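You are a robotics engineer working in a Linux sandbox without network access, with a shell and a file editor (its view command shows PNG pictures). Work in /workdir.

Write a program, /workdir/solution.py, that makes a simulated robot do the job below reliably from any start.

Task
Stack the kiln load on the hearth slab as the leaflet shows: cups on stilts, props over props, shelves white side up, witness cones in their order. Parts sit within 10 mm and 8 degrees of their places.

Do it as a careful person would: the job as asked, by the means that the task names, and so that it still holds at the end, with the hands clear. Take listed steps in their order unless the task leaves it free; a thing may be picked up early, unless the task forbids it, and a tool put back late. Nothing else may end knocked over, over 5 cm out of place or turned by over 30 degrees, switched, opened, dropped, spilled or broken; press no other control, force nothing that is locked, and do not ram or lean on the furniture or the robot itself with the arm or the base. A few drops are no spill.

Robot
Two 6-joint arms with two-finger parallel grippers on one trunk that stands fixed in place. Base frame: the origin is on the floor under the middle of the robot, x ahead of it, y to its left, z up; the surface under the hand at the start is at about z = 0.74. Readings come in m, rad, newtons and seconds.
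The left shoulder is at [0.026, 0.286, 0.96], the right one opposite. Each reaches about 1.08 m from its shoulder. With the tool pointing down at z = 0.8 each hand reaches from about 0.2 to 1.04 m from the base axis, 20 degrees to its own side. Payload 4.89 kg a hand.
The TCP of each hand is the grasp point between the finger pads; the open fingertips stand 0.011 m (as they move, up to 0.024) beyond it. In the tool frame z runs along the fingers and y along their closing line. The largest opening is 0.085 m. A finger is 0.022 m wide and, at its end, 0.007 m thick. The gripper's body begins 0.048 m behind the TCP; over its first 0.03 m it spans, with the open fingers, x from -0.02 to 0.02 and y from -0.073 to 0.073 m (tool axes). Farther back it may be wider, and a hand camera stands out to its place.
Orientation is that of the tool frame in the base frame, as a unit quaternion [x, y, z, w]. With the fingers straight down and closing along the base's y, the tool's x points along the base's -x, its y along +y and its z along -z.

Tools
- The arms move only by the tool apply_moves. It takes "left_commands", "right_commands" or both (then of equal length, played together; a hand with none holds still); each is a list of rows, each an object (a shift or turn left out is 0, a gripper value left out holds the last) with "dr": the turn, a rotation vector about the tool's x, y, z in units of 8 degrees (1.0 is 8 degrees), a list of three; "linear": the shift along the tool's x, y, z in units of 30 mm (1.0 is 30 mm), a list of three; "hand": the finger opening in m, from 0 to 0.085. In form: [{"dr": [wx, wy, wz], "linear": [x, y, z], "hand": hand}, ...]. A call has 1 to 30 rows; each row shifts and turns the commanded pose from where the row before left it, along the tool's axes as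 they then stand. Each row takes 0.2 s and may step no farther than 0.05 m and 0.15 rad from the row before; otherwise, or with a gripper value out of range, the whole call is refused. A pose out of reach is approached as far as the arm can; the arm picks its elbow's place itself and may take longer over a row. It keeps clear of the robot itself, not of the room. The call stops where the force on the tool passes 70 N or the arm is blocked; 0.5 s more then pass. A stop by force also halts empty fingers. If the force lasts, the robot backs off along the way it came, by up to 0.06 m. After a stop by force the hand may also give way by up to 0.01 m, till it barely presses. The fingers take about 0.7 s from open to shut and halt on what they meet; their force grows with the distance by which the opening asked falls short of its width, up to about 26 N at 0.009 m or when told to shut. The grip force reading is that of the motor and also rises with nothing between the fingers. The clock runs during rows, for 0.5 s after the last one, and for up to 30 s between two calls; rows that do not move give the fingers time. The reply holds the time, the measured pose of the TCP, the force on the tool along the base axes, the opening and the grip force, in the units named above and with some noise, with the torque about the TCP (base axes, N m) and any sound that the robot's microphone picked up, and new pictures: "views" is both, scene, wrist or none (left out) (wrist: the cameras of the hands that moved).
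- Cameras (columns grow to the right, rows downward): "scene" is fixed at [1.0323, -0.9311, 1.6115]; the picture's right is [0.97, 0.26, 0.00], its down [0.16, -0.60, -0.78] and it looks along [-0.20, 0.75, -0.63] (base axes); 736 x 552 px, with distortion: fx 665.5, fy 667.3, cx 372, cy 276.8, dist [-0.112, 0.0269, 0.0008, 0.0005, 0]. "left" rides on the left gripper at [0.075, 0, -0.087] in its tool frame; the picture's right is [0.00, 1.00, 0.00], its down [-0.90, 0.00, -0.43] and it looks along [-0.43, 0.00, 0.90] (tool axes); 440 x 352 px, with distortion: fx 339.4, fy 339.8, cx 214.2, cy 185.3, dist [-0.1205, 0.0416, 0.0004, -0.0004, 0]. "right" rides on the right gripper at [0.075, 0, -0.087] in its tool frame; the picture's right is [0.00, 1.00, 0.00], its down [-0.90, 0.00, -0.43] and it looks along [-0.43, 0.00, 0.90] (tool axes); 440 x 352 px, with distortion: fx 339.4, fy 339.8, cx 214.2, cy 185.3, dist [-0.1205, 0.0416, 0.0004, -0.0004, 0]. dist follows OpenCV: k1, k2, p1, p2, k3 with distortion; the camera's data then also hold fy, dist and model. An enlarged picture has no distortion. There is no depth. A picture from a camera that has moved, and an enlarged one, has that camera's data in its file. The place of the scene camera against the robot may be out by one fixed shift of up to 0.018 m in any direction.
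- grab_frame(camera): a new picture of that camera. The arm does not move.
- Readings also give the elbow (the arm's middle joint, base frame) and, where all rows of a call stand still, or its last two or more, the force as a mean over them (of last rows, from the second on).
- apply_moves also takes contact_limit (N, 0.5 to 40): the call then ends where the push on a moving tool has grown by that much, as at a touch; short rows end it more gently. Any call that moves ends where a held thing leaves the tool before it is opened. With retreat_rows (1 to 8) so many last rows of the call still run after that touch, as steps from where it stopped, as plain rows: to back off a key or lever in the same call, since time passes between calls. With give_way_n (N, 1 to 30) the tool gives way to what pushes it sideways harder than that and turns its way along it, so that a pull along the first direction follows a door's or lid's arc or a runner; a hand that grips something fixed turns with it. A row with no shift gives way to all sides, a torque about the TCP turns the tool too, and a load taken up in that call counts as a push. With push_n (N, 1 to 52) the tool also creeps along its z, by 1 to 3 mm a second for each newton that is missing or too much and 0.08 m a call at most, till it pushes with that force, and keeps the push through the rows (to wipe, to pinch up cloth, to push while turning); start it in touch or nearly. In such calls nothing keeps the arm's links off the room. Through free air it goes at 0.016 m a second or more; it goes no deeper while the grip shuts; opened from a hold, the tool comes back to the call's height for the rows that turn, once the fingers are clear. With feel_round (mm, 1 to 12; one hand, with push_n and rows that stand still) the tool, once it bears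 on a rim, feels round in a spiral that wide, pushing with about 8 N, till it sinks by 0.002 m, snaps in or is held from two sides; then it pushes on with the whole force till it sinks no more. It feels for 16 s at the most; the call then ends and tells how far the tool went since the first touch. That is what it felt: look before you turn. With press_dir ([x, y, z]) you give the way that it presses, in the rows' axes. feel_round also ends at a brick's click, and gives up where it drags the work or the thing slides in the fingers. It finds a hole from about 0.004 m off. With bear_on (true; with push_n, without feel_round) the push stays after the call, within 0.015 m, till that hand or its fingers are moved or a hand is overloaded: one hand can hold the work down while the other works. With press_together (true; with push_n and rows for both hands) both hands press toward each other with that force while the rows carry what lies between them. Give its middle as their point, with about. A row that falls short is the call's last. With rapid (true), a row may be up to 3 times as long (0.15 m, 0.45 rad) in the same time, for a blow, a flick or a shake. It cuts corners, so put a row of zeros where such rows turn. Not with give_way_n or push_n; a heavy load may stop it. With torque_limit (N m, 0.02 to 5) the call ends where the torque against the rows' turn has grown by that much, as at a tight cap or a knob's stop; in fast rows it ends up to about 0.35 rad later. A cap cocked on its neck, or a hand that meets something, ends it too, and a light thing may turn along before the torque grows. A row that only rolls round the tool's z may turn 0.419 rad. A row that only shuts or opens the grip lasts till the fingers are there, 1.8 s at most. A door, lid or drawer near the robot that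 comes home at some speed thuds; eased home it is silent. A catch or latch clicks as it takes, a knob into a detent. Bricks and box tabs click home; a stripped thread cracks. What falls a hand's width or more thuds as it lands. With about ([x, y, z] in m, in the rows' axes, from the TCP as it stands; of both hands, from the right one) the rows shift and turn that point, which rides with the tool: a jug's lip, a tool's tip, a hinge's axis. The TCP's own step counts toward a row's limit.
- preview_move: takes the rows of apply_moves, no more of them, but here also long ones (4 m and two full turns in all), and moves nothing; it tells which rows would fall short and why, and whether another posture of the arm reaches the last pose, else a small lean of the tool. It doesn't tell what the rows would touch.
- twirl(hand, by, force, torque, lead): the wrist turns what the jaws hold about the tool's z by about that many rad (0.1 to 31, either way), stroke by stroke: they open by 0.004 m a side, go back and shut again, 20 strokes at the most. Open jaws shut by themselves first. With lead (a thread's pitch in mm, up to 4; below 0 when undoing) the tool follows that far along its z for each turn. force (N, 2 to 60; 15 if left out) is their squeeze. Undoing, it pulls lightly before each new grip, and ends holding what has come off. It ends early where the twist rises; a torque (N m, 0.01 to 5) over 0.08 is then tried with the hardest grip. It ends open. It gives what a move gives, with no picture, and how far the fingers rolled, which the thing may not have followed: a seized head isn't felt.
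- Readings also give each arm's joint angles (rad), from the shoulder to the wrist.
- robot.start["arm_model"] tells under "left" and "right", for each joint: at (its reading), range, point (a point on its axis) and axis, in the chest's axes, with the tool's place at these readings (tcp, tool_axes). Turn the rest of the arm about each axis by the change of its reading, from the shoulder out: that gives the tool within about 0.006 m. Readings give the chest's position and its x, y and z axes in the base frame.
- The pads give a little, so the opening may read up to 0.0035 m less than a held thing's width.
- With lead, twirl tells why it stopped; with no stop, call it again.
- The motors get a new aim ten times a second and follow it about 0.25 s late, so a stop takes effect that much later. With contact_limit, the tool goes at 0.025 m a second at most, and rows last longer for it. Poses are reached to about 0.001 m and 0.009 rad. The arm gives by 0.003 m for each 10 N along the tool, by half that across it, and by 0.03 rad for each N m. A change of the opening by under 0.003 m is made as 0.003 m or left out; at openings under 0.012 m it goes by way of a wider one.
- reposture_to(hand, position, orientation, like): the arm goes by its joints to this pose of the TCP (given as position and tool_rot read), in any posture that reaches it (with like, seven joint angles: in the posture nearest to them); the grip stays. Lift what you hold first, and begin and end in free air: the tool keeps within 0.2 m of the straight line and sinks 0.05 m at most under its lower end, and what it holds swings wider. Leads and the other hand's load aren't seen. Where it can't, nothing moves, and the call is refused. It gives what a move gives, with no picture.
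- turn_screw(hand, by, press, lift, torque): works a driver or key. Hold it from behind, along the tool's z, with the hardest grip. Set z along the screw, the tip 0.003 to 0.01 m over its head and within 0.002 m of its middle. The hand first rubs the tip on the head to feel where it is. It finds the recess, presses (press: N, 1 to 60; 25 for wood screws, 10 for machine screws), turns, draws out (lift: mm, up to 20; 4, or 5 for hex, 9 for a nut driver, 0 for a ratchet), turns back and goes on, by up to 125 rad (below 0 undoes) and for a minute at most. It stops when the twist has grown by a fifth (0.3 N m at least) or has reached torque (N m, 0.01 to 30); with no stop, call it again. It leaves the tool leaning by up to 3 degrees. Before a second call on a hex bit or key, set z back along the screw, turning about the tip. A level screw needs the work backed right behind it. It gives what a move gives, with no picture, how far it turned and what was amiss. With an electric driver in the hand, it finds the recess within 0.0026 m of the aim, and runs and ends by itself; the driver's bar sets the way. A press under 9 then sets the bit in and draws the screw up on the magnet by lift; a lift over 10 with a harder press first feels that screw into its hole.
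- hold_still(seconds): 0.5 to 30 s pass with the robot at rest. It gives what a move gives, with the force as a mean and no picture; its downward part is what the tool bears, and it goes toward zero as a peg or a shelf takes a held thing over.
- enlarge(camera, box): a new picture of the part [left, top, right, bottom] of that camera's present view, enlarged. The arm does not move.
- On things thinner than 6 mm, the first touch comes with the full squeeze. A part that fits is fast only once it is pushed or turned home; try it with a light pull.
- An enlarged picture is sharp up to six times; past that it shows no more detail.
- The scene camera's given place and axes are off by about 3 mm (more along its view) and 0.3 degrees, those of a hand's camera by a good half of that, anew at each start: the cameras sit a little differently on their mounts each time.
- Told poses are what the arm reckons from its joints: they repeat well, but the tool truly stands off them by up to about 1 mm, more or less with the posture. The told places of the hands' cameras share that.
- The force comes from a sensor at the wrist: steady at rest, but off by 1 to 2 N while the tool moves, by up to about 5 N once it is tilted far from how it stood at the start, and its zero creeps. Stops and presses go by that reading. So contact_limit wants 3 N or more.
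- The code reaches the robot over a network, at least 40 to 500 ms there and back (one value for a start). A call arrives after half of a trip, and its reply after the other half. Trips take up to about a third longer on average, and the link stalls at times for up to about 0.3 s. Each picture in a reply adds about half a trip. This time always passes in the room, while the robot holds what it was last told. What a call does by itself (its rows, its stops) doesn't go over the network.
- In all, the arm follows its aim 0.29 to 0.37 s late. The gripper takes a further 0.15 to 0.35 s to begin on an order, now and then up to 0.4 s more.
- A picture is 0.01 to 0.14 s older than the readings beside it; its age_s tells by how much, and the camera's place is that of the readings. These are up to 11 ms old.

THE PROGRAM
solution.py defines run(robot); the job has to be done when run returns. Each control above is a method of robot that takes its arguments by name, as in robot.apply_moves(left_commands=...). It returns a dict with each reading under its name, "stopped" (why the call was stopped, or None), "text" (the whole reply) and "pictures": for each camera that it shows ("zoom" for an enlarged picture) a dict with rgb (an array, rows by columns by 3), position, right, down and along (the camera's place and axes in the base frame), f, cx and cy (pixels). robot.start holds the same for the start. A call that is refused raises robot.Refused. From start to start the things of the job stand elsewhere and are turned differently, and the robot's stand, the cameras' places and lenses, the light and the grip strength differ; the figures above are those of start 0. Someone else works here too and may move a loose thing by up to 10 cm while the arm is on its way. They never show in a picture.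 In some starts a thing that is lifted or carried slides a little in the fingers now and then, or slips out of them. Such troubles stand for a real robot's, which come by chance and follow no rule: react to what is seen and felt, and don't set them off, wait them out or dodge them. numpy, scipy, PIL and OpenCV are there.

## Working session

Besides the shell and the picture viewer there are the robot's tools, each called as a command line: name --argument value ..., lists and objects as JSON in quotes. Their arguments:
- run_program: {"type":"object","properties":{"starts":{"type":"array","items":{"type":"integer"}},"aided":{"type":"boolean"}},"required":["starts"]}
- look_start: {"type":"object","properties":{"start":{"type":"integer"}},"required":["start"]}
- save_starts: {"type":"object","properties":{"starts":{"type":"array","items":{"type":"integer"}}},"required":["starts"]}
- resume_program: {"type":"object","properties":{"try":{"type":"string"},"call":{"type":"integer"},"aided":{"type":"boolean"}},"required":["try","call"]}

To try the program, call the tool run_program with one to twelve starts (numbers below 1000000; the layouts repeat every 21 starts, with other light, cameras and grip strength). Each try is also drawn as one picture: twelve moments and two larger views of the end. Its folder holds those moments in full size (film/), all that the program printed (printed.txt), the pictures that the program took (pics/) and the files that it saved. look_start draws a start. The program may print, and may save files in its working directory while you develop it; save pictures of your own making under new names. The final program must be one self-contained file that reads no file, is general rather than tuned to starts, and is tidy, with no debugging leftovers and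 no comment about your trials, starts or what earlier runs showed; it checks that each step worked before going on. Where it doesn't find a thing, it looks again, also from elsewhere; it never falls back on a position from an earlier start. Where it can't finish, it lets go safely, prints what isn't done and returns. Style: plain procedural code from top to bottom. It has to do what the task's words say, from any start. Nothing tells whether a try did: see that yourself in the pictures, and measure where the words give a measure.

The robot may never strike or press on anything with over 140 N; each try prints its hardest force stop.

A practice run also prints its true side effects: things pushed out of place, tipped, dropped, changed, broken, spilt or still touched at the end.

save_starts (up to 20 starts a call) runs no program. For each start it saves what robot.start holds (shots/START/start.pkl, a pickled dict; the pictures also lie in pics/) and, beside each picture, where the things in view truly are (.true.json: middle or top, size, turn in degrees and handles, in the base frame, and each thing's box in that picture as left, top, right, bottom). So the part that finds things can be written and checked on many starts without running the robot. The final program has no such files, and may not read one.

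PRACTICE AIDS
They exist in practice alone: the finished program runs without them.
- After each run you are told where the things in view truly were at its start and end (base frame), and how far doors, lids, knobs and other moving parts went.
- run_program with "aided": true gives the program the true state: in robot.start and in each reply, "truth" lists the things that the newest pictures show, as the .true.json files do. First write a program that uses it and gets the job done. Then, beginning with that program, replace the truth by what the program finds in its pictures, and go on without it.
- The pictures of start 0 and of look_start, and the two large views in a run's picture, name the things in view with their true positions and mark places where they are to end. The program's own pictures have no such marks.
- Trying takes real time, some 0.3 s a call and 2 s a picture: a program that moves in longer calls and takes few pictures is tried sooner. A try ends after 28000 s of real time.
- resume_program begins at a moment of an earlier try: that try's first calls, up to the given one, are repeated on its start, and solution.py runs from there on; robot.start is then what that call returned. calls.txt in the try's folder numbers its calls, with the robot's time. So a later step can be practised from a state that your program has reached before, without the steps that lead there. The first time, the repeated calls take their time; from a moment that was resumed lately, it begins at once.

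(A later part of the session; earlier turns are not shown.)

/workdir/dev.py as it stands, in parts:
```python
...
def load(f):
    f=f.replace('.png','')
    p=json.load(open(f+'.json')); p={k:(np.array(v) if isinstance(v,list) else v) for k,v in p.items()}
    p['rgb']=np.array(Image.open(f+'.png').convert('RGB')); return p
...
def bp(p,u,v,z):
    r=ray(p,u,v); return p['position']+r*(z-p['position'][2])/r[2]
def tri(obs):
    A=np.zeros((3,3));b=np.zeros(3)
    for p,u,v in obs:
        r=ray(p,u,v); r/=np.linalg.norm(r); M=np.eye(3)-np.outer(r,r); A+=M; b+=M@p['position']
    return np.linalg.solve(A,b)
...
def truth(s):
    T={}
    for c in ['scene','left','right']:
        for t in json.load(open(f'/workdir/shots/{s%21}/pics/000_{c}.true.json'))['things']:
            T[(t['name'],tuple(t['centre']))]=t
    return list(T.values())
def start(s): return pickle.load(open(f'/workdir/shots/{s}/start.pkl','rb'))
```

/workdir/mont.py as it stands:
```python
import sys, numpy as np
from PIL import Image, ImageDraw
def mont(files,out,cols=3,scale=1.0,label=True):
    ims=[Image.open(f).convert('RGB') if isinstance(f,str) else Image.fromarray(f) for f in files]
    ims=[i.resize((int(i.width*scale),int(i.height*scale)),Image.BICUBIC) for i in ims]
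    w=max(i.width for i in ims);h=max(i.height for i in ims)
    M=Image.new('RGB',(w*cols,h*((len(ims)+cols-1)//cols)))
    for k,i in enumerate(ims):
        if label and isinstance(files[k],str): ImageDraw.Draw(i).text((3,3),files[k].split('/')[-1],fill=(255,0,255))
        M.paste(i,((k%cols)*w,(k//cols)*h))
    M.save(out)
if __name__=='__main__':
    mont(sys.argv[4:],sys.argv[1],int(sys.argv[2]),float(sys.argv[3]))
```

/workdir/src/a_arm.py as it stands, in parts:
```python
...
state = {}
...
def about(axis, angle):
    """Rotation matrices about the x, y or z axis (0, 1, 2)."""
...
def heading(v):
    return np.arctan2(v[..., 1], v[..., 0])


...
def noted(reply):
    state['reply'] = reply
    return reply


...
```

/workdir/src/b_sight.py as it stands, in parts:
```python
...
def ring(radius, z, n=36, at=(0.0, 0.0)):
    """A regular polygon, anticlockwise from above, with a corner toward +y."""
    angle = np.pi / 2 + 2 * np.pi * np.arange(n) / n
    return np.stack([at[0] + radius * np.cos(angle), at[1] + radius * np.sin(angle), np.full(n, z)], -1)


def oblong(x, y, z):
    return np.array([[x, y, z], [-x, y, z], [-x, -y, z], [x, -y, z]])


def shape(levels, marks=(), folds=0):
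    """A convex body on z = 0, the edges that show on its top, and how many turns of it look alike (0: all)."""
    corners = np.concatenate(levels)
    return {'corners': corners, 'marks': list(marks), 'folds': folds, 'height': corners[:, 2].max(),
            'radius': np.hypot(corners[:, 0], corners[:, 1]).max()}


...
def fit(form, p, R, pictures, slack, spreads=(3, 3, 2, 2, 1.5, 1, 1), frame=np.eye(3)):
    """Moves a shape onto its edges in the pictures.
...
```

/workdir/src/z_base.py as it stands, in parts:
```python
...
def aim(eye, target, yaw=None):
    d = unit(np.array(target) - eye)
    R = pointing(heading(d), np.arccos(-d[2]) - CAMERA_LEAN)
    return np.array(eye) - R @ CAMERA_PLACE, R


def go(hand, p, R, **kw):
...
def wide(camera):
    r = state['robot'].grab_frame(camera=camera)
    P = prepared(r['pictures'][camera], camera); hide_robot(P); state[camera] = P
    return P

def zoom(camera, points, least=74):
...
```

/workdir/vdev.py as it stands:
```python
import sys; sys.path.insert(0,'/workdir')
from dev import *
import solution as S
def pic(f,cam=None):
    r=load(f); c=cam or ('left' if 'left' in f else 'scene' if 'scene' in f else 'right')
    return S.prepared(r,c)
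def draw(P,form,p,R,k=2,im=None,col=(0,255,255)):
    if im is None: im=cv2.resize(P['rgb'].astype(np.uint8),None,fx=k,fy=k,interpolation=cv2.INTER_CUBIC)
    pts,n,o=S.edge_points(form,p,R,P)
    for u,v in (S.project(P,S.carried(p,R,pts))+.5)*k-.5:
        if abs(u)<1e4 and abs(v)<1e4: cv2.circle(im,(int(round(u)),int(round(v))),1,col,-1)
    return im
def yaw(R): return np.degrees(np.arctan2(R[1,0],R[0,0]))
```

View /workdir/tmp/m.png

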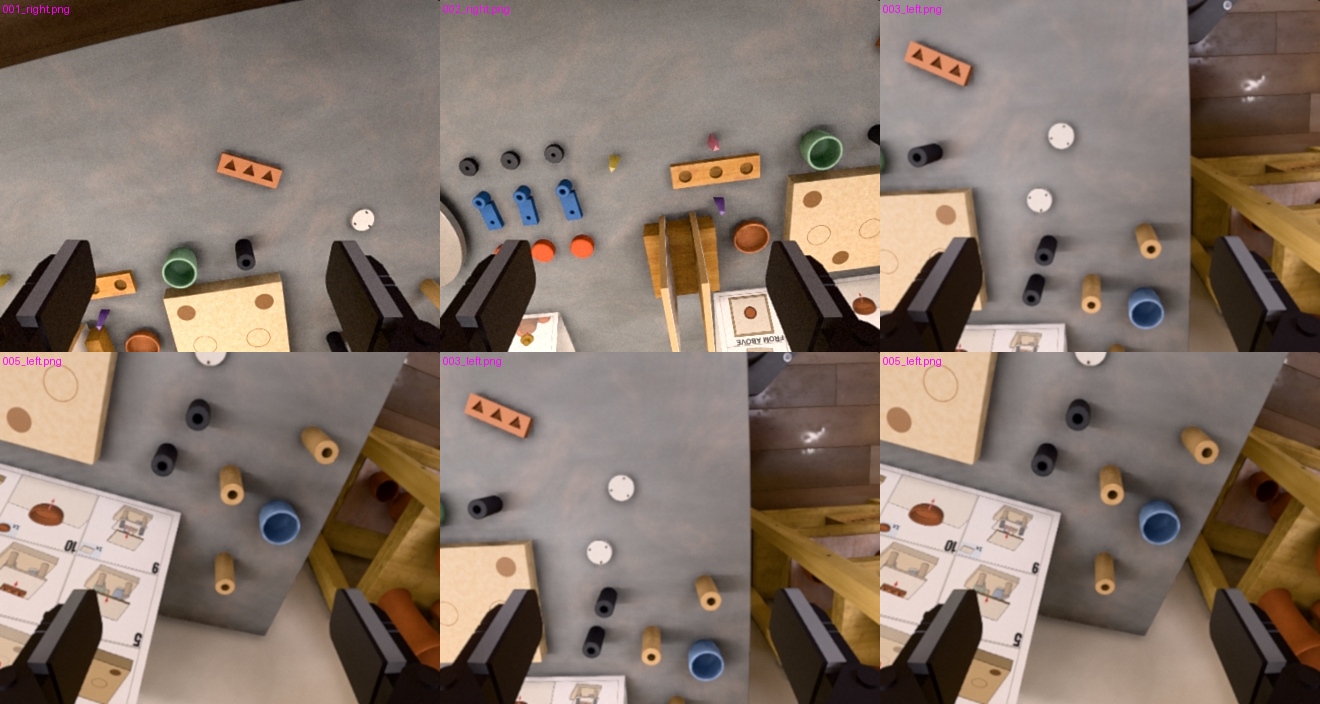

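```bash
cd /workdir && python3 mont.py tmp/m2.png 3 1.0 runs/004_start0/pics/00[2-7]_zoom.png; python3 - <<'E'
from PIL import Image
print(Image.open('/workdir/runs/004_start0/pics/002_zoom.png').size)
E
cat runs/020_start18/printed.txt | head -60; ls runs/020_start18
```

```text
(440, 351)
cone [ 0.6873 -0.1428  0.7398] [  0.    0.1 134.5] [np.float64(0.8687610953226237), np.float64(1.0)]
before [-0.0002  0.0027  0.0299] [  -0.4    0.2 -179.6] [np.float64(0.881076335414418), np.float64(1.0)]
closed 0.014 30.6 [0.2, -0.1, 0.7]
held [-0.0002  0.0023  0.0295] [  -0.4   -1.3 -179.5] [np.float64(0.8653961483664872), np.float64(0.3548387096774194)] 0.014
held [-0.0008  0.0017  0.03  ] [  -0.6   -1.1 -179.3] [np.float64(0.8045903463018328), np.float64(0.4032258064516129)] 0.014
Traceback (most recent call last):
  File "solution.py", line 617, in run
    go('left', *viewpoint('left', cp, np.radians(-25), np.radians(30), .27, room() + other_arm('left')))
    ~~^^^^^^^^^^^^^^^^^^^^^^^^^^^^^^^^^^^^^^^^^^^^^^^^^^^^^^^^^^^^^^^^^^^^^^^^^^^^^^^^^^^^^^^^^^^^^^^^^^
TypeError: Value after * must be an iterable, not NoneType
calls.txt
film
film.png
pics
printed.txt
solution.py
```

View /workdir/tmp/m2.png

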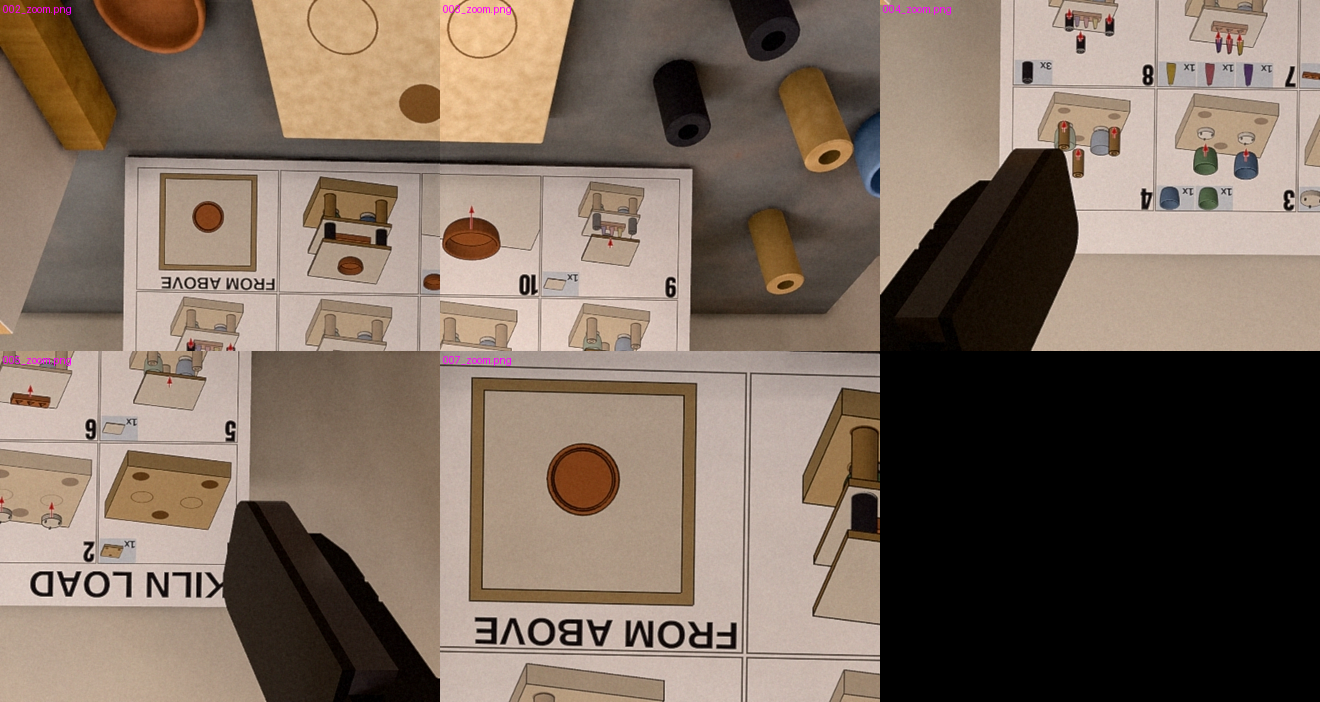

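```bash
cd /workdir && python3 mont.py tmp/m3.png 4 0.85 runs/004_start0/pics/00[7-9]_zoom.png runs/004_start0/pics/01[0-8]_zoom.png; sed -n '/^def run/,$p' runs/020_start18/solution.py
```

```text
def run(robot):
    state['robot'] = robot
    noted(robot.start)
    wide('right'); wide('left')
    C, Hd = SHAPES['cone'], SHAPES['holder']
    hp, hR = np.array([.816, -.26, TABLE]), about(2, np.radians(-28))
    cp, cR = np.array([.686, -.144, TABLE]), about(2, np.radians(135))
    for lift in (0.005, 0.011):
        yaw = heading(cR[:, 0]) + np.pi
        yaw = wrap(yaw - np.radians(-28), 2 * np.pi / 3) + np.radians(-28)
        cR = about(2, yaw - np.pi)
        R = pointing(yaw)
        go('right', cp + [0, 0, 0.08], R, width=0.03)
        Z = zoom('right', carried(cp, cR, C['corners']))
        cp, cR, *qual = fit(C, cp, cR, [Z], np.array([.004, .004, .002, .003, .003, .1]), (15, 15, 12) + FINE)
        print('cone', cp, deg(cR), qual)
        R = pointing(heading(cR[:, 0]) + np.pi)
        g = cp + cR @ [0, CONE_FOOT / 4, 0]; g[2] = TABLE + lift + fingertip(0.014)
        straight('right', g + [0, 0, .02], R); straight('right', g, R, step=.006)
        Z = zoom('right', carried(cp, cR, C['corners']))
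        cp, cR, *qual = fit(C, cp, cR, [Z], np.array([.002, .002, .002, .003, .003, .05]), FINE)
        p, R = pose('right')
        print('before', (cp - p) @ R, deg(R.T @ cR @ about(1, np.pi)), qual)
        r = send('right', [{'hand': 0.004}])
        print('closed', opening('right'), r['right_grip_force'], r['right_force'])
        for k in range(2):
            p0, R0 = p, R
            if k: straight('right', p + [0, 0, .02], R)
            p, R = pose('right')
            if k: cp = cp + p - p0
            Z = zoom('right', carried(cp, cR, C['corners']))
            cp, cR, *qual = fit(C, cp, cR, [Z], np.array([.002, .002, .002, .05, .05, .05]), FINE)
            print('held', (cp - p) @ R, deg(R.T @ cR @ about(1, np.pi)), qual, opening('right'))
        if lift < .01:
            go('left', *viewpoint('left', cp, np.radians(-25), np.radians(30), .27, room() + other_arm('left')))
        zoom('left', carried(cp, cR, C['corners']))
        straight('right', p - [0, 0, .0197], R, step=.004)
        send('right', [{'hand': 0.03}])
        cp[2] = TABLE; cR = about(2, heading(cR[:, 0]))
        straight('right', p + [0, 0, .04], R)
```

View /workdir/tmp/m3.png

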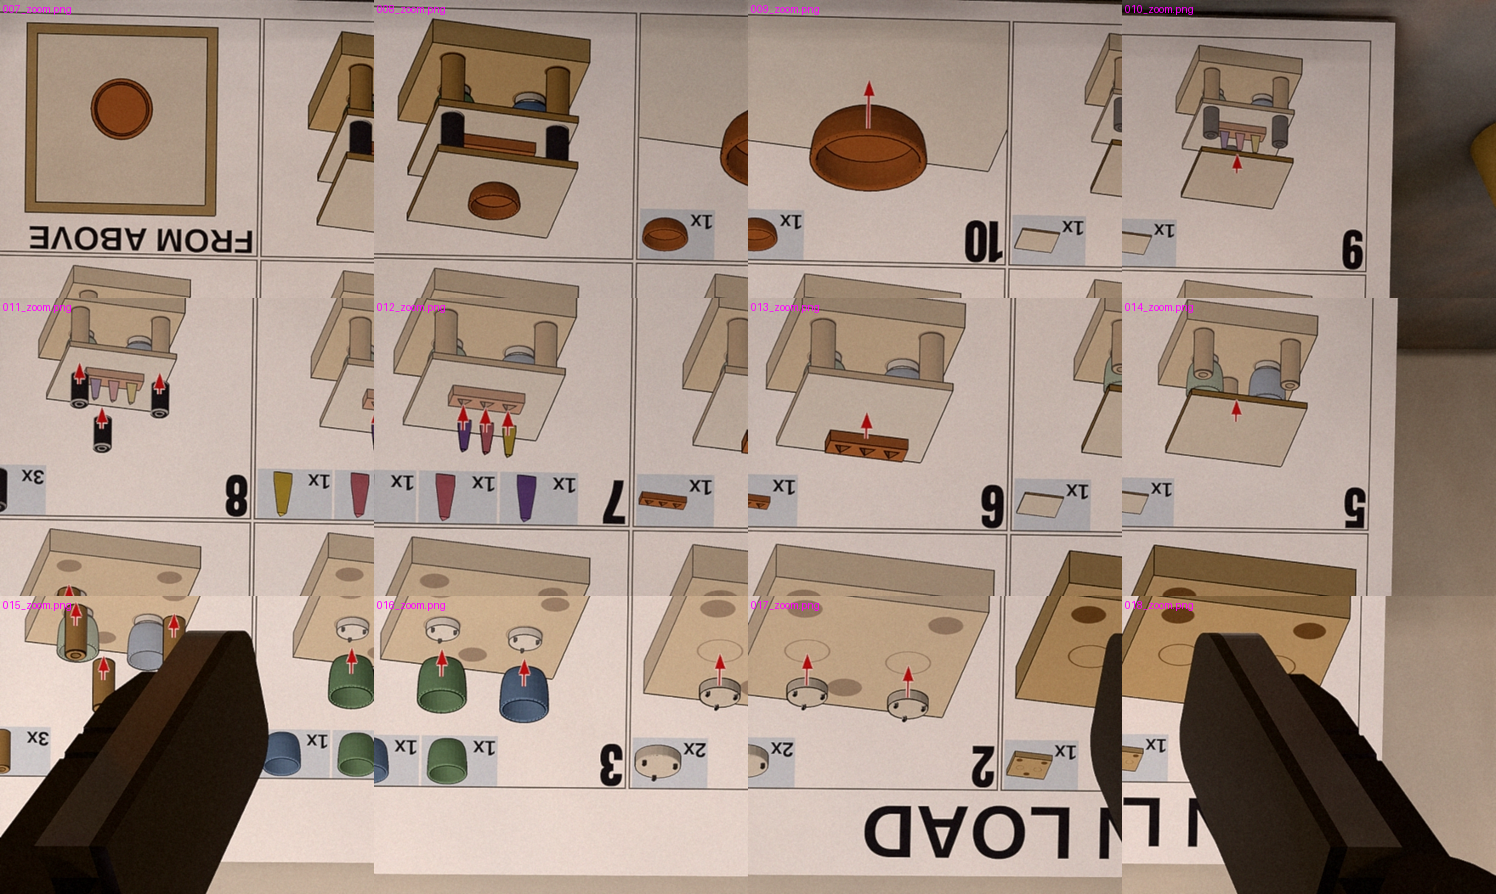

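```bash
cd /workdir && python3 - <<'E'
from dev import *
for s in sorted(int(d) for d in os.listdir('shots')):
    st=start(s); p=st['pictures']['scene']
    print(s,np.round(p['position'],3),np.round(p['along'],2),round(p['f']),np.round(st['left_position'],2),np.round(st['right_position'],2),np.round(st['chest position'],3))
names=set()
for s in range(21):
    names|={t['name'] for t in truth(s)}
print(names)
E
python3 mont.py tmp/m.png 4 0.85 runs/009_start{1,2,3,4,5,6}/pics/002_right.png runs/009_start{1,2,3,4,5,6}/pics/00[67]_left.png
```

```text
0 [ 1.032 -0.931  1.612] [-0.2   0.75 -0.63] 666 [0.44 0.19 1.04] [ 0.59 -0.21  1.04] [ 0.   -0.    0.96]
1 [ 0.992 -0.863  1.762] [-0.24  0.67 -0.71] 666 [0.52 0.2  1.01] [ 0.52 -0.21  1.07] [-0.   -0.    0.96]
2 [ 0.958 -0.613  1.54 ] [-0.22  0.63 -0.75] 552 [0.43 0.2  1.03] [ 0.5  -0.24  1.08] [-0.   -0.    0.96]
3 [ 0.725 -0.692  1.518] [-0.01  0.68 -0.73] 544 [0.44 0.18 1.08] [ 0.51 -0.23  1.09] [-0.   -0.    0.96]
4 [ 0.869 -0.77   1.905] [-0.07  0.58 -0.81] 666 [0.44 0.18 1.02] [ 0.51 -0.24  1.05] [-0.   -0.    0.96]
5 [0.173 0.14  1.633] [ 0.61 -0.18 -0.77] 549 [0.68 0.21 1.02] [ 0.53 -0.18  1.03] [-0.    0.    0.96]
6 [ 1.146 -0.669  1.422] [-0.47  0.64 -0.61] 530 [0.43 0.2  1.08] [ 0.6  -0.34  1.01] [-0.   -0.    0.96]
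7 [ 1.005 -0.574  1.58 ] [-0.29  0.55 -0.78] 566 [0.58 0.2  1.01] [ 0.54 -0.29  1.06] [-0.    0.    0.96]
8 [ 0.762 -0.861  1.788] [ 0.01  0.68 -0.74] 666 [0.64 0.21 1.02] [ 0.55 -0.23  1.09] [ 0.   -0.    0.96]
9 [-0.274  0.036  2.265] [ 0.58 -0.04 -0.81] 666 [0.61 0.16 1.04] [ 0.7  -0.39  1.  ] [-0.    0.    0.96]
10 [ 1.03  -0.905  1.66 ] [-0.28  0.68 -0.68] 666 [0.42 0.22 1.08] [ 0.68 -0.3   1.06] [-0.   -0.    0.96]
11 [ 0.917 -0.646  1.539] [-0.2   0.65 -0.73] 563 [0.52 0.21 1.06] [ 0.59 -0.31  1.09] [0.   0.   0.96]
12 [ 0.953 -0.773  1.36 ] [-0.25  0.79 -0.56] 553 [0.43 0.21 1.03] [ 0.68 -0.23  1.05] [0.   0.   0.96]
13 [ 0.926 -0.788  1.393] [-0.2   0.8  -0.57] 577 [0.42 0.21 1.01] [ 0.68 -0.33  1.01] [ 0.   -0.    0.96]
14 [ 1.028 -0.714  1.335] [-0.32  0.79 -0.53] 614 [0.43 0.19 1.04] [ 0.65 -0.26  1.03] [0.   0.   0.96]
15 [ 0.896 -0.543  1.626] [-0.18  0.53 -0.83] 535 [0.64 0.23 1.05] [ 0.54 -0.15  1.01] [0.   0.   0.96]
16 [ 1.036 -0.88   1.826] [-0.2   0.65 -0.73] 666 [0.53 0.18 0.99] [ 0.68 -0.33  1.06] [-0.    0.    0.96]
17 [ 0.846 -0.752  1.375] [-0.12  0.78 -0.61] 590 [0.43 0.19 1.09] [ 0.62 -0.31  1.03] [-0.    0.    0.96]
18 [0.262 0.056 1.623] [ 0.57 -0.05 -0.82] 474 [0.43 0.21 1.01] [ 0.66 -0.28  0.99] [-0.    0.    0.96]
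19 [ 0.761 -0.71   1.35 ] [ 0.03  0.8  -0.59] 594 [0.43 0.19 1.07] [ 0.53 -0.19  1.07] [ 0.   -0.    0.96]
20 [ 0.957 -0.573  1.554] [-0.28  0.61 -0.75] 569 [0.43 0.2  1.02] [ 0.66 -0.25  1.09] [ 0.   -0.    0.96]
21 [ 0.828 -0.547  1.563] [-0.08  0.6  -0.8 ] 489 [0.43 0.2  1.09] [ 0.52 -0.2   1.09] [0.   0.   0.96]
27 [ 0.89  -0.793  1.488] [-0.2   0.74 -0.65] 573 [0.67 0.21 1.03] [ 0.65 -0.27  1.05] [ 0.   -0.    0.96]
42 [ 1.03  -0.774  1.793] [-0.2   0.62 -0.76] 651 [0.4  0.25 1.04] [ 0.6  -0.24  1.04] [0.   0.   0.96]
2100 [ 0.994 -0.646  1.403] [-0.25  0.71 -0.66] 508 [0.42 0.21 1.03] [ 0.62 -0.27  1.02] [ 0.   -0.    0.96]
210000 [ 0.855 -0.706  1.371] [-0.04  0.79 -0.61] 544 [0.4  0.25 1.07] [ 0.68 -0.3   1.04] [-0.   -0.    0.96]
999999 [ 0.821 -0.991  1.586] [-0.03  0.8  -0.6 ] 666 [0.41 0.23 1.  ] [ 0.53 -0.19  1.01] [-0.   -0.    0.96]
{'short kiln prop', 'cone holder', 'kiln shelf', 'hearth slab', 'tall kiln prop', 'chalky espresso cup', 'kiln stilt', 'witness cone'}
```

View /workdir/tmp/m.png

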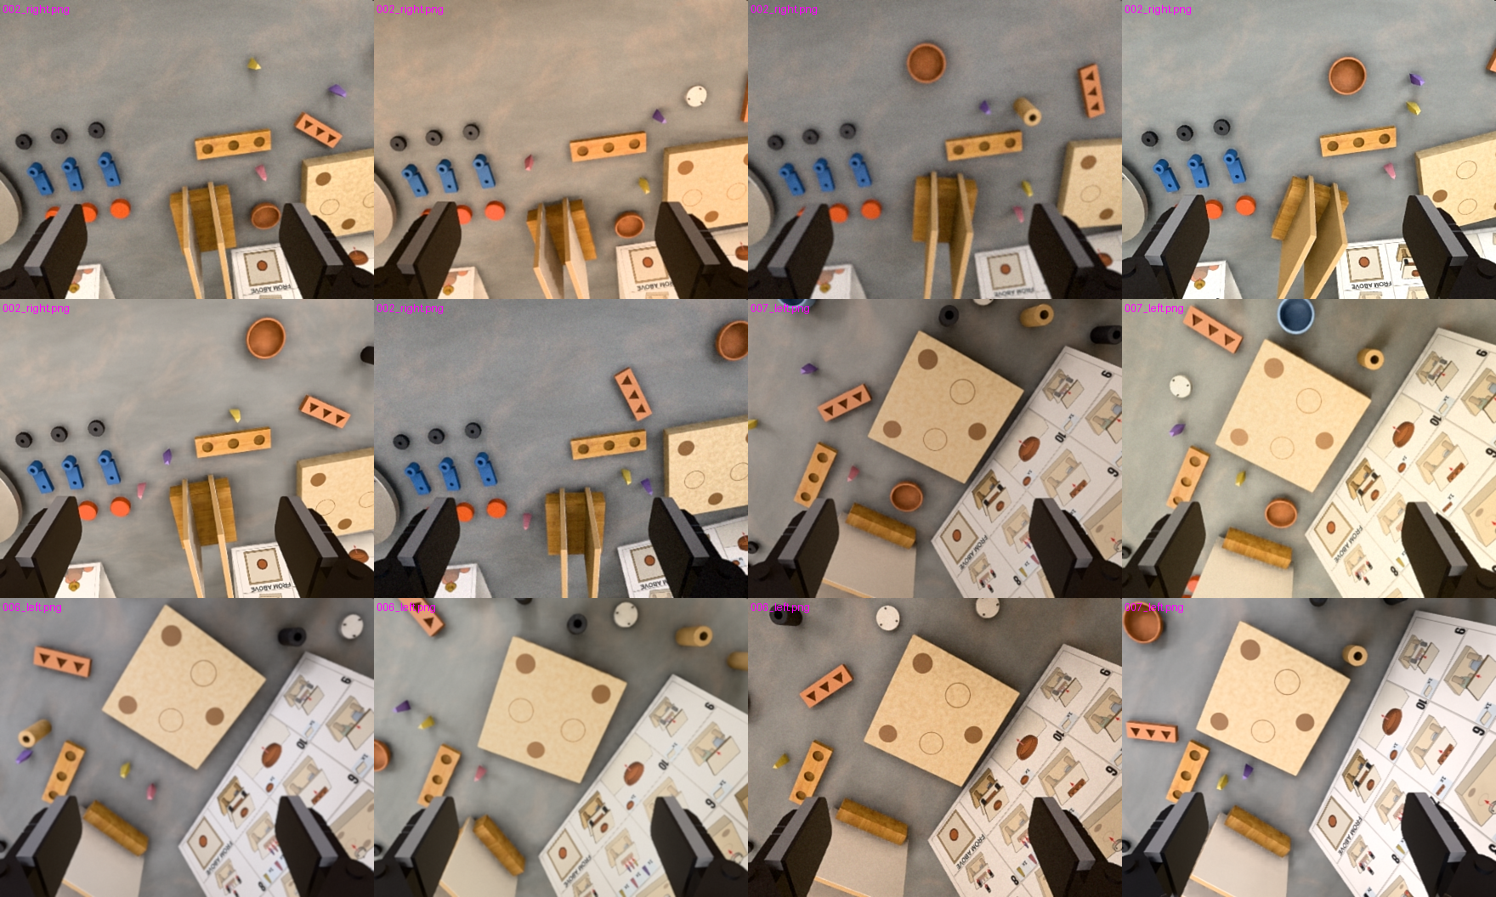

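```bash
cd /workdir && cat > src/z_t.py <<'E'
def run(robot):
    state['robot'] = robot
    noted(robot.start)
    rack = np.array([1.011, -0.127, 0.78])
    box = rack + np.array([[x, y, z] for x in (-.07, .07) for y in (-.07, .07) for z in (-.04, .02)])
    go('right', *aim([0.75, -0.38, 1.02], rack)); wide('right'); zoom('right', box)
    go('right', *aim([0.72, -0.1, 1.05], rack)); wide('right'); zoom('right', box)
    go('right', *aim([0.9, -0.4, 1.05], rack)); wide('right'); zoom('right', box)
    slab = np.array([.806, .039, .77])
    go('right', *aim([0.72, 0.0, 1.05], slab)); wide('right'); zoom('right', slab + ring(.06, 0))
    st = np.array([.627, .126, .745])
    go('right', *aim([0.52, 0.06, 0.89], st)); wide('right'); zoom('right', st + ring(.02, 0))
    go('right', *aim([0.58, 0.1, 0.92], st)); wide('right'); zoom('right', st + ring(.02, 0))
    go('right', *aim([0.62, -0.15, 1.2], [.97, .18, .87])); wide('right')
    go('right', *aim([0.62, -0.05, 1.3], [.97, .18, .87])); wide('right')
E
cat src/a_arm.py src/b_sight.py src/z_base.py src/z_t.py > solution.py
```

```text
(no output)
```

run_program --starts '[0]'

```text
start 0: the program ran to its end; ended at 23 s after 22 calls; force stops 0; side effects: none; picture: runs/022_start0/film.png
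truly, at the start (base frame, m): hearth slab middle [0.806, 0.039, 0.755], turned -46.0 degrees; tall kiln prop middle [0.677, 0.266, 0.772], turned 133.0 degrees; short kiln prop middle [0.731, 0.203, 0.765], turned 157.0 degrees; tall kiln prop middle [0.745, 0.379, 0.772], turned 122.0 degrees; short kiln prop middle [0.671, 0.178, 0.765], turned 41.0 degrees; tall kiln prop middle [0.566, 0.27, 0.772], turned 167.0 degrees; short kiln prop middle [0.673, -0.029, 0.765], turned 67.0 degrees; kiln stilt middle [0.627, 0.126, 0.746], turned -160.0 degrees; chalky espresso cup middle [0.648, 0.346, 0.761], turned 104.0 degrees; kiln stilt middle [0.539, 0.092, 0.746], turned 114.0 degrees; chalky espresso cup middle [0.744, -0.095, 0.761], turned -66.0 degrees; kiln shelf middle [0.994, -0.11, 0.826], turned 135.0 degrees; kiln shelf middle [1.028, -0.144, 0.826], turned 135.0 degrees; cone holder middle [0.572, -0.092, 0.746], turned 107.0 degrees; witness cone middle [0.936, -0.315, 0.76], turned 172.0 degrees; witness cone middle [0.832, -0.219, 0.76], turned -96.0 degrees
truly, at the end (base frame, m): hearth slab middle [0.806, 0.039, 0.755], turned -46.0 degrees; tall kiln prop middle [0.677, 0.266, 0.772], turned 133.0 degrees; short kiln prop middle [0.731, 0.203, 0.765], turned 157.0 degrees; tall kiln prop middle [0.745, 0.379, 0.772], turned 122.0 degrees; short kiln prop middle [0.671, 0.178, 0.765], turned 41.0 degrees; tall kiln prop middle [0.566, 0.27, 0.772], turned 167.0 degrees; short kiln prop middle [0.673, -0.029, 0.765], turned 67.0 degrees; kiln stilt middle [0.627, 0.126, 0.746], turned -160.0 degrees; chalky espresso cup middle [0.648, 0.346, 0.761], turned 104.0 degrees; kiln stilt middle [0.539, 0.092, 0.746], turned 114.0 degrees; chalky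 espresso cup middle [0.744, -0.095, 0.761], turned -66.0 degrees; kiln shelf middle [0.994, -0.11, 0.826], turned 135.0 degrees; kiln shelf middle [1.028, -0.144, 0.826], turned 135.0 degrees; cone holder middle [0.572, -0.092, 0.746], turned 107.0 degrees; witness cone middle [0.936, -0.315, 0.76], turned 172.0 degrees; witness cone middle [0.832, -0.219, 0.76], turned -96.0 degrees
```

```bash
cd /workdir && python3 mont.py tmp/m.png 4 0.9 $(ls runs/022_start0/pics/*.png | grep -v 000_); ls runs/022_start0/pics/*.png
```

```text
runs/022_start0/pics/000_left.png
runs/022_start0/pics/000_right.png
runs/022_start0/pics/000_scene.png
runs/022_start0/pics/002_right.png
runs/022_start0/pics/003_zoom.png
runs/022_start0/pics/006_right.png
runs/022_start0/pics/007_zoom.png
runs/022_start0/pics/009_right.png
runs/022_start0/pics/010_zoom.png
runs/022_start0/pics/013_right.png
runs/022_start0/pics/014_zoom.png
runs/022_start0/pics/016_right.png
runs/022_start0/pics/017_zoom.png
runs/022_start0/pics/020_right.png
runs/022_start0/pics/021_zoom.png
runs/022_start0/pics/023_right.png
runs/022_start0/pics/026_right.png
```

View /workdir/tmp/m.png

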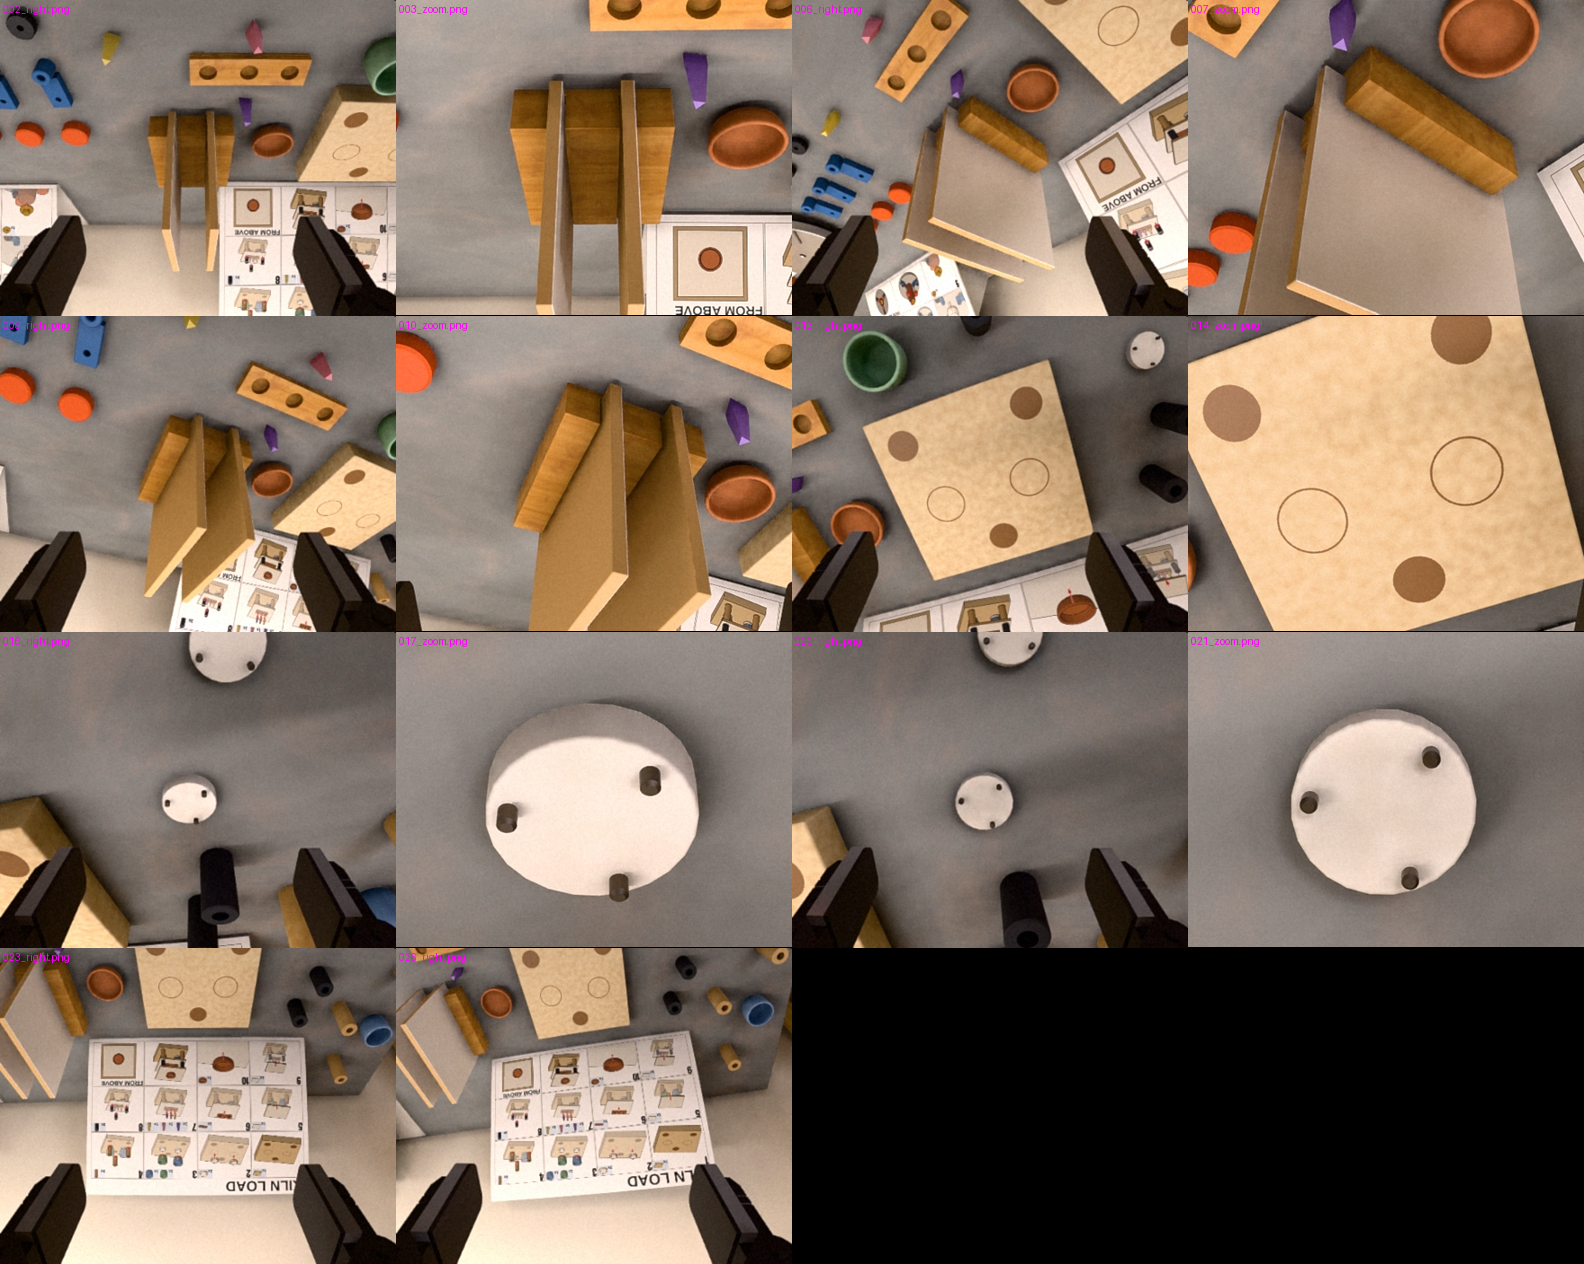

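```bash
cd /workdir && cat > tmp/c1.py <<'E'
from vdev import *
D='runs/022_start0/pics/'
L=lambda n: load(D+n)
def px(x,y,c,r): return ((x-396*c)/.9,(y-316*r)/.9)
a=L('003_zoom'); b=L('007_zoom'); c=L('010_zoom')
R=S.about(2,np.radians(135)); o=np.array([1.011,-.127,.74])
loc=lambda p:(p-o)@R
print('bottom',loc(bp(a,*px(513,92,1,0),.74)),loc(bp(a,*px(671,88,1,0),.74)),loc(bp(b,*px(1373,48,3,0),.74)),loc(bp(b,*px(1516,172,3,0),.74)))
print('top',loc(tri([(a,*px(675,124,1,0)),(b,*px(1360,72,3,0))])),loc(tri([(a,*px(660,224,1,0)),(b,*px(1512,185,3,0))])),loc(tri([(a,*px(527,224,1,0)),(c,*px(515,526,1,1))])))
# leaflet
a=L('023_right'); b=L('026_right')
pts=[tri([(a,*px(90,1039,0,3)),(b,*px(492,1060,1,3))]),tri([(a,*px(304,1038,0,3)),(b,*px(689,1032,1,3))]),tri([(a,*px(86,1196,0,3)),(b,*px(492,1201,1,3))])]
print(pts,np.linalg.norm(pts[1]-pts[0]),np.linalg.norm(pts[2]-pts[0]))
print(bp(a,*px(90,1039,0,3),.74),bp(a,*px(304,1038,0,3),.74))
# slab
P=[pic(D+'013_right'),pic(D+'014_zoom')]
box=S.shape([S.oblong(.09,.09,0),S.oblong(.09,.09,.03)],[S.oblong(.09,.09,.03)])
p,R,*q=S.fit(box,np.array([.806,.039,.74]),S.about(2,np.radians(-46)),P,np.array([.003,.003,.003,.01,.01,.02]),(5,5,3,3,2,2,1,1)); print(p,yaw(R),q)
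for spot,r in [(s,.015) for s in S.PROP_SPOTS]+[(s,.0185) for s in S.STILT_SPOTS]:
    for rr in (r-.0005,r,r+.0005,r+.001):
        f=S.shape([S.ring(rr,0),S.ring(rr,.0001)])
        p1,R1,*q=S.fit(f,p+R@[*spot,.03],R,P[1:],np.array([.003,.003,0,0,0,0]),(8,8,5,3,2,2,1,1)); print(spot,rr,(p1-p)@R,q)
# stilt
P=[pic(D+'017_zoom'),pic(D+'021_zoom')]
for h in (.007,.008,.009,.01):
  for r in (.0165,.017,.0175):
    f=S.shape([S.ring(r,0),S.ring(r,h)],[S.ring(r,h)])
    p,R,*q=S.fit(f,np.array([.627,.126,.74]),np.eye(3),P,np.array([.003,.003,.003,.001,.001,.0]),(20,15,10,5,5,3,3,2,2,1,1)); print(h,r,p,q)
a=L('017_zoom'); b=L('021_zoom')
pins=[tri([(a,*px(507,823,1,2)),(b,*px(1308,805,3,2))]),tri([(a,*px(650,787,1,2)),(b,*px(1431,759,3,2))]),tri([(a,*px(619,893,1,2)),(b,*px(1410,881,3,2))])]
m=np.mean(pins,0)
print(m,[(np.linalg.norm(x-m),np.degrees(S.heading(x-m))+160) for x in pins])
E
PYTHONPATH=. python3 tmp/c1.py; python3 - <<'E'
from PIL import Image
a=Image.open('/workdir/runs/004_start0/pics/017_zoom.png').rotate(180); b=Image.open('/workdir/runs/004_start0/pics/016_zoom.png').rotate(180)
M=Image.new('RGB',(1760,704)); M.paste(a.resize((880,704),Image.BICUBIC),(0,0)); M.paste(b.resize((880,704),Image.BICUBIC),(880,0)); M.crop((0,250,1760,704)).save('/workdir/tmp/m.png')
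E
```

```text
Traceback (most recent call last):
  File "/workdir/tmp/c1.py", line 1, in <module>
    from vdev import *
  File "/workdir/vdev.py", line 2, in <module>
    from dev import *
  File "/workdir/dev.py", line 1, in <module>
    import numpy as np, cv2, json, pickle, glob, os
ModuleNotFoundError: No module named 'cv2'
```

View /workdir/tmp/m.png

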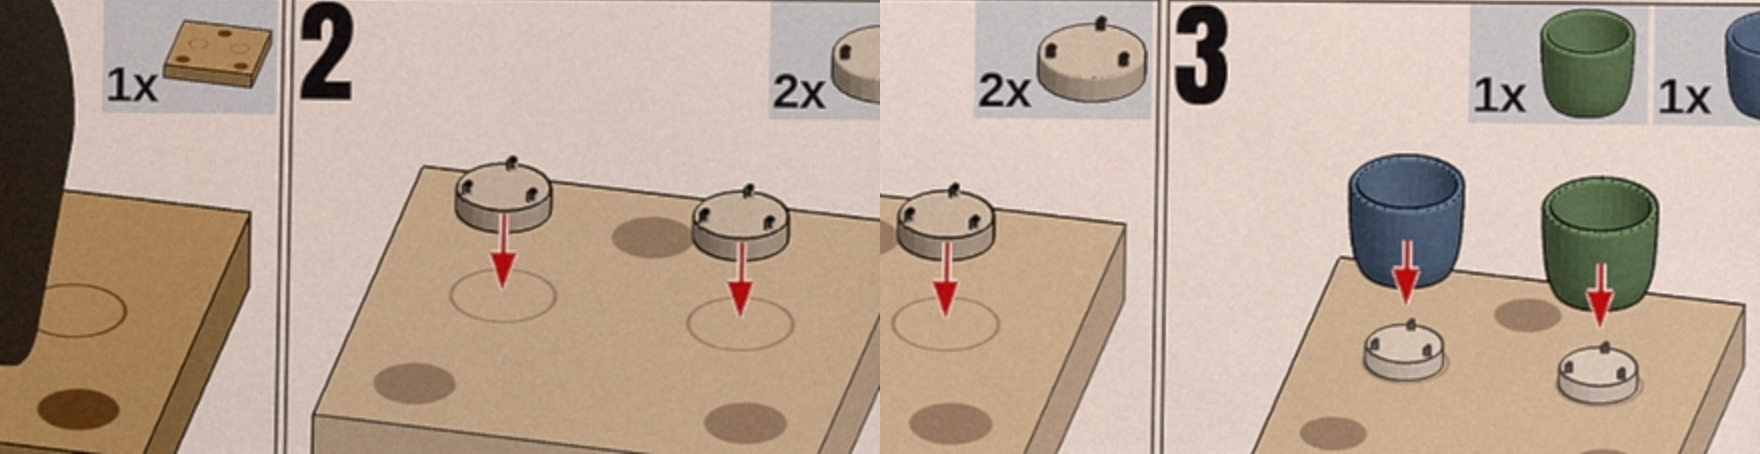

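```bash
cd /workdir && python3 - < tmp/c1.py
```

```text
bottom [-0.0572  0.0609  0.    ] [0.0543 0.063  0.    ] [0.0514 0.0626 0.    ] [ 0.0329 -0.0921  0.    ]
top [0.0541 0.0726 0.0388] [ 0.0519 -0.0574  0.0437] [-0.0568 -0.0534  0.0439]
[array([ 1.0477, -0.0236,  0.7467]), array([0.7614, 0.2862, 0.7426]), array([1.1483, 0.0764, 1.0102])] 0.42178175281169605 0.29929994878434396
[ 1.0531 -0.0214  0.74  ] [0.7613 0.2887 0.74  ]
[0.8071 0.0377 0.7404] -46.41449891509328 [np.float64(0.9665648867093047), np.float64(0.7804878048780488)]
(0.0, 0.06) 0.014499999999999999 [0.0001 0.0609 0.03  ] [np.float64(0.9712800597052826), np.float64(1.0)]
(0.0, 0.06) 0.015 [0.0002 0.0611 0.03  ] [np.float64(0.8376134226390649), np.float64(1.0)]
(0.0, 0.06) 0.0155 [0.0006 0.0618 0.03  ] [np.float64(0.47857348749593226), np.float64(1.0)]
(0.0, 0.06) 0.016 [0.0012 0.0597 0.03  ] [np.float64(0.3854448195686834), np.float64(1.0)]
(-0.06, -0.06) 0.014499999999999999 [-0.0602 -0.0596  0.03  ] [np.float64(0.9227481389600914), np.float64(0.6823529411764706)]
(-0.06, -0.06) 0.015 [-0.0604 -0.0602  0.03  ] [np.float64(0.8825672787279586), np.float64(0.6704545454545454)]
(-0.06, -0.06) 0.0155 [-0.0606 -0.0607  0.03  ] [np.float64(0.6649291532314523), np.float64(0.6483516483516484)]
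(-0.06, -0.06) 0.016 [-0.0608 -0.0612  0.03  ] [np.float64(0.5496551251119307), np.float64(0.6170212765957447)]
(0.06, -0.06) 0.014499999999999999 [ 0.0604 -0.0598  0.03  ] [np.float64(0.91069241814416), np.float64(1.0)]
(0.06, -0.06) 0.015 [ 0.0604 -0.0597  0.03  ] [np.float64(0.840174101917226), np.float64(1.0)]
(0.06, -0.06) 0.0155 [ 0.0605 -0.0589  0.03  ] [np.float64(0.45893401629074615), np.float64(1.0)]
(0.06, -0.06) 0.016 [ 0.0599 -0.0584  0.03  ] [np.float64(0.35981576573610996), np.float64(1.0)]
(-0.044, 0.0) 0.018 [-0.0431  0.0073  0.03  ] [np.float64(0.7523083662132543), np.float64(1.0)]
(-0.044, 0.0) 0.0185 [-0.043   0.0076  0.03  ] [np.float64(0.8977650914105332), np.float64(1.0)]
(-0.044, 0.0) 0.019 [-0.0432  0.0077  0.03  ] [np.float64(0.8388445867234468), np.float64(1.0)]
(-0.044, 0.0) 0.0195 [-0.0431  0.0068  0.03  ] [np.float64(0.5467519930228597), np.float64(1.0)]
(0.044, 0.0) 0.018 [0.0436 0.0072 0.03  ] [np.float64(0.746437048879229), np.float64(1.0)]
(0.044, 0.0) 0.0185 [0.0435 0.0076 0.03  ] [np.float64(0.88571549619372), np.float64(1.0)]
(0.044, 0.0) 0.019 [0.0436 0.0076 0.03  ] [np.float64(0.8336937910166907), np.float64(1.0)]
(0.044, 0.0) 0.0195 [0.0437 0.0069 0.03  ] [np.float64(0.5581719312344875), np.float64(1.0)]
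0.007 0.0165 [0.6279 0.1252 0.7437] [np.float64(0.40669663304433257), np.float64(1.0)]
0.007 0.017 [0.6286 0.1254 0.7423] [np.float64(0.7408740748411914), np.float64(1.0)]
0.007 0.0175 [0.6291 0.1259 0.741 ] [np.float64(0.47890948516872234), np.float64(1.0)]
0.008 0.0165 [0.6279 0.1252 0.7427] [np.float64(0.42392679801321703), np.float64(1.0)]
0.008 0.017 [0.6287 0.1254 0.7413] [np.float64(0.77121080941963), np.float64(1.0)]
0.008 0.0175 [0.6295 0.1259 0.7398] [np.float64(0.4821916318542474), np.float64(1.0)]
0.009 0.0165 [0.628  0.1252 0.7415] [np.float64(0.4239431073177174), np.float64(1.0)]
0.009 0.017 [0.6288 0.1254 0.7402] [np.float64(0.8044329997259578), np.float64(1.0)]
0.009 0.0175 [0.6296 0.126  0.7387] [np.float64(0.4569202913883019), np.float64(1.0)]
0.01 0.0165 [0.6282 0.1254 0.7403] [np.float64(0.47236748045931887), np.float64(1.0)]
0.01 0.017 [0.6288 0.1254 0.7391] [np.float64(0.7593760629515838), np.float64(1.0)]
0.01 0.0175 [0.6297 0.126  0.7376] [np.float64(0.4463240249363992), np.float64(1.0)]
[0.6288 0.1255 0.7526] [(np.float64(0.013574556521567324), np.float64(90.93270705928043)), (np.float64(0.01363304016419415), np.float64(330.7278047501774)), (np.float64(0.013558810931776608), np.float64(210.61636720749675))]
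```

```bash
cd /workdir && python3 - <<'E'
from PIL import Image
a=Image.open('/workdir/runs/004_start0/pics/012_zoom.png').rotate(180)
a.crop((140,90,440,351)).resize((1200,1044),Image.BICUBIC).save('/workdir/tmp/m.png')
E
```

```text
(no output)
```

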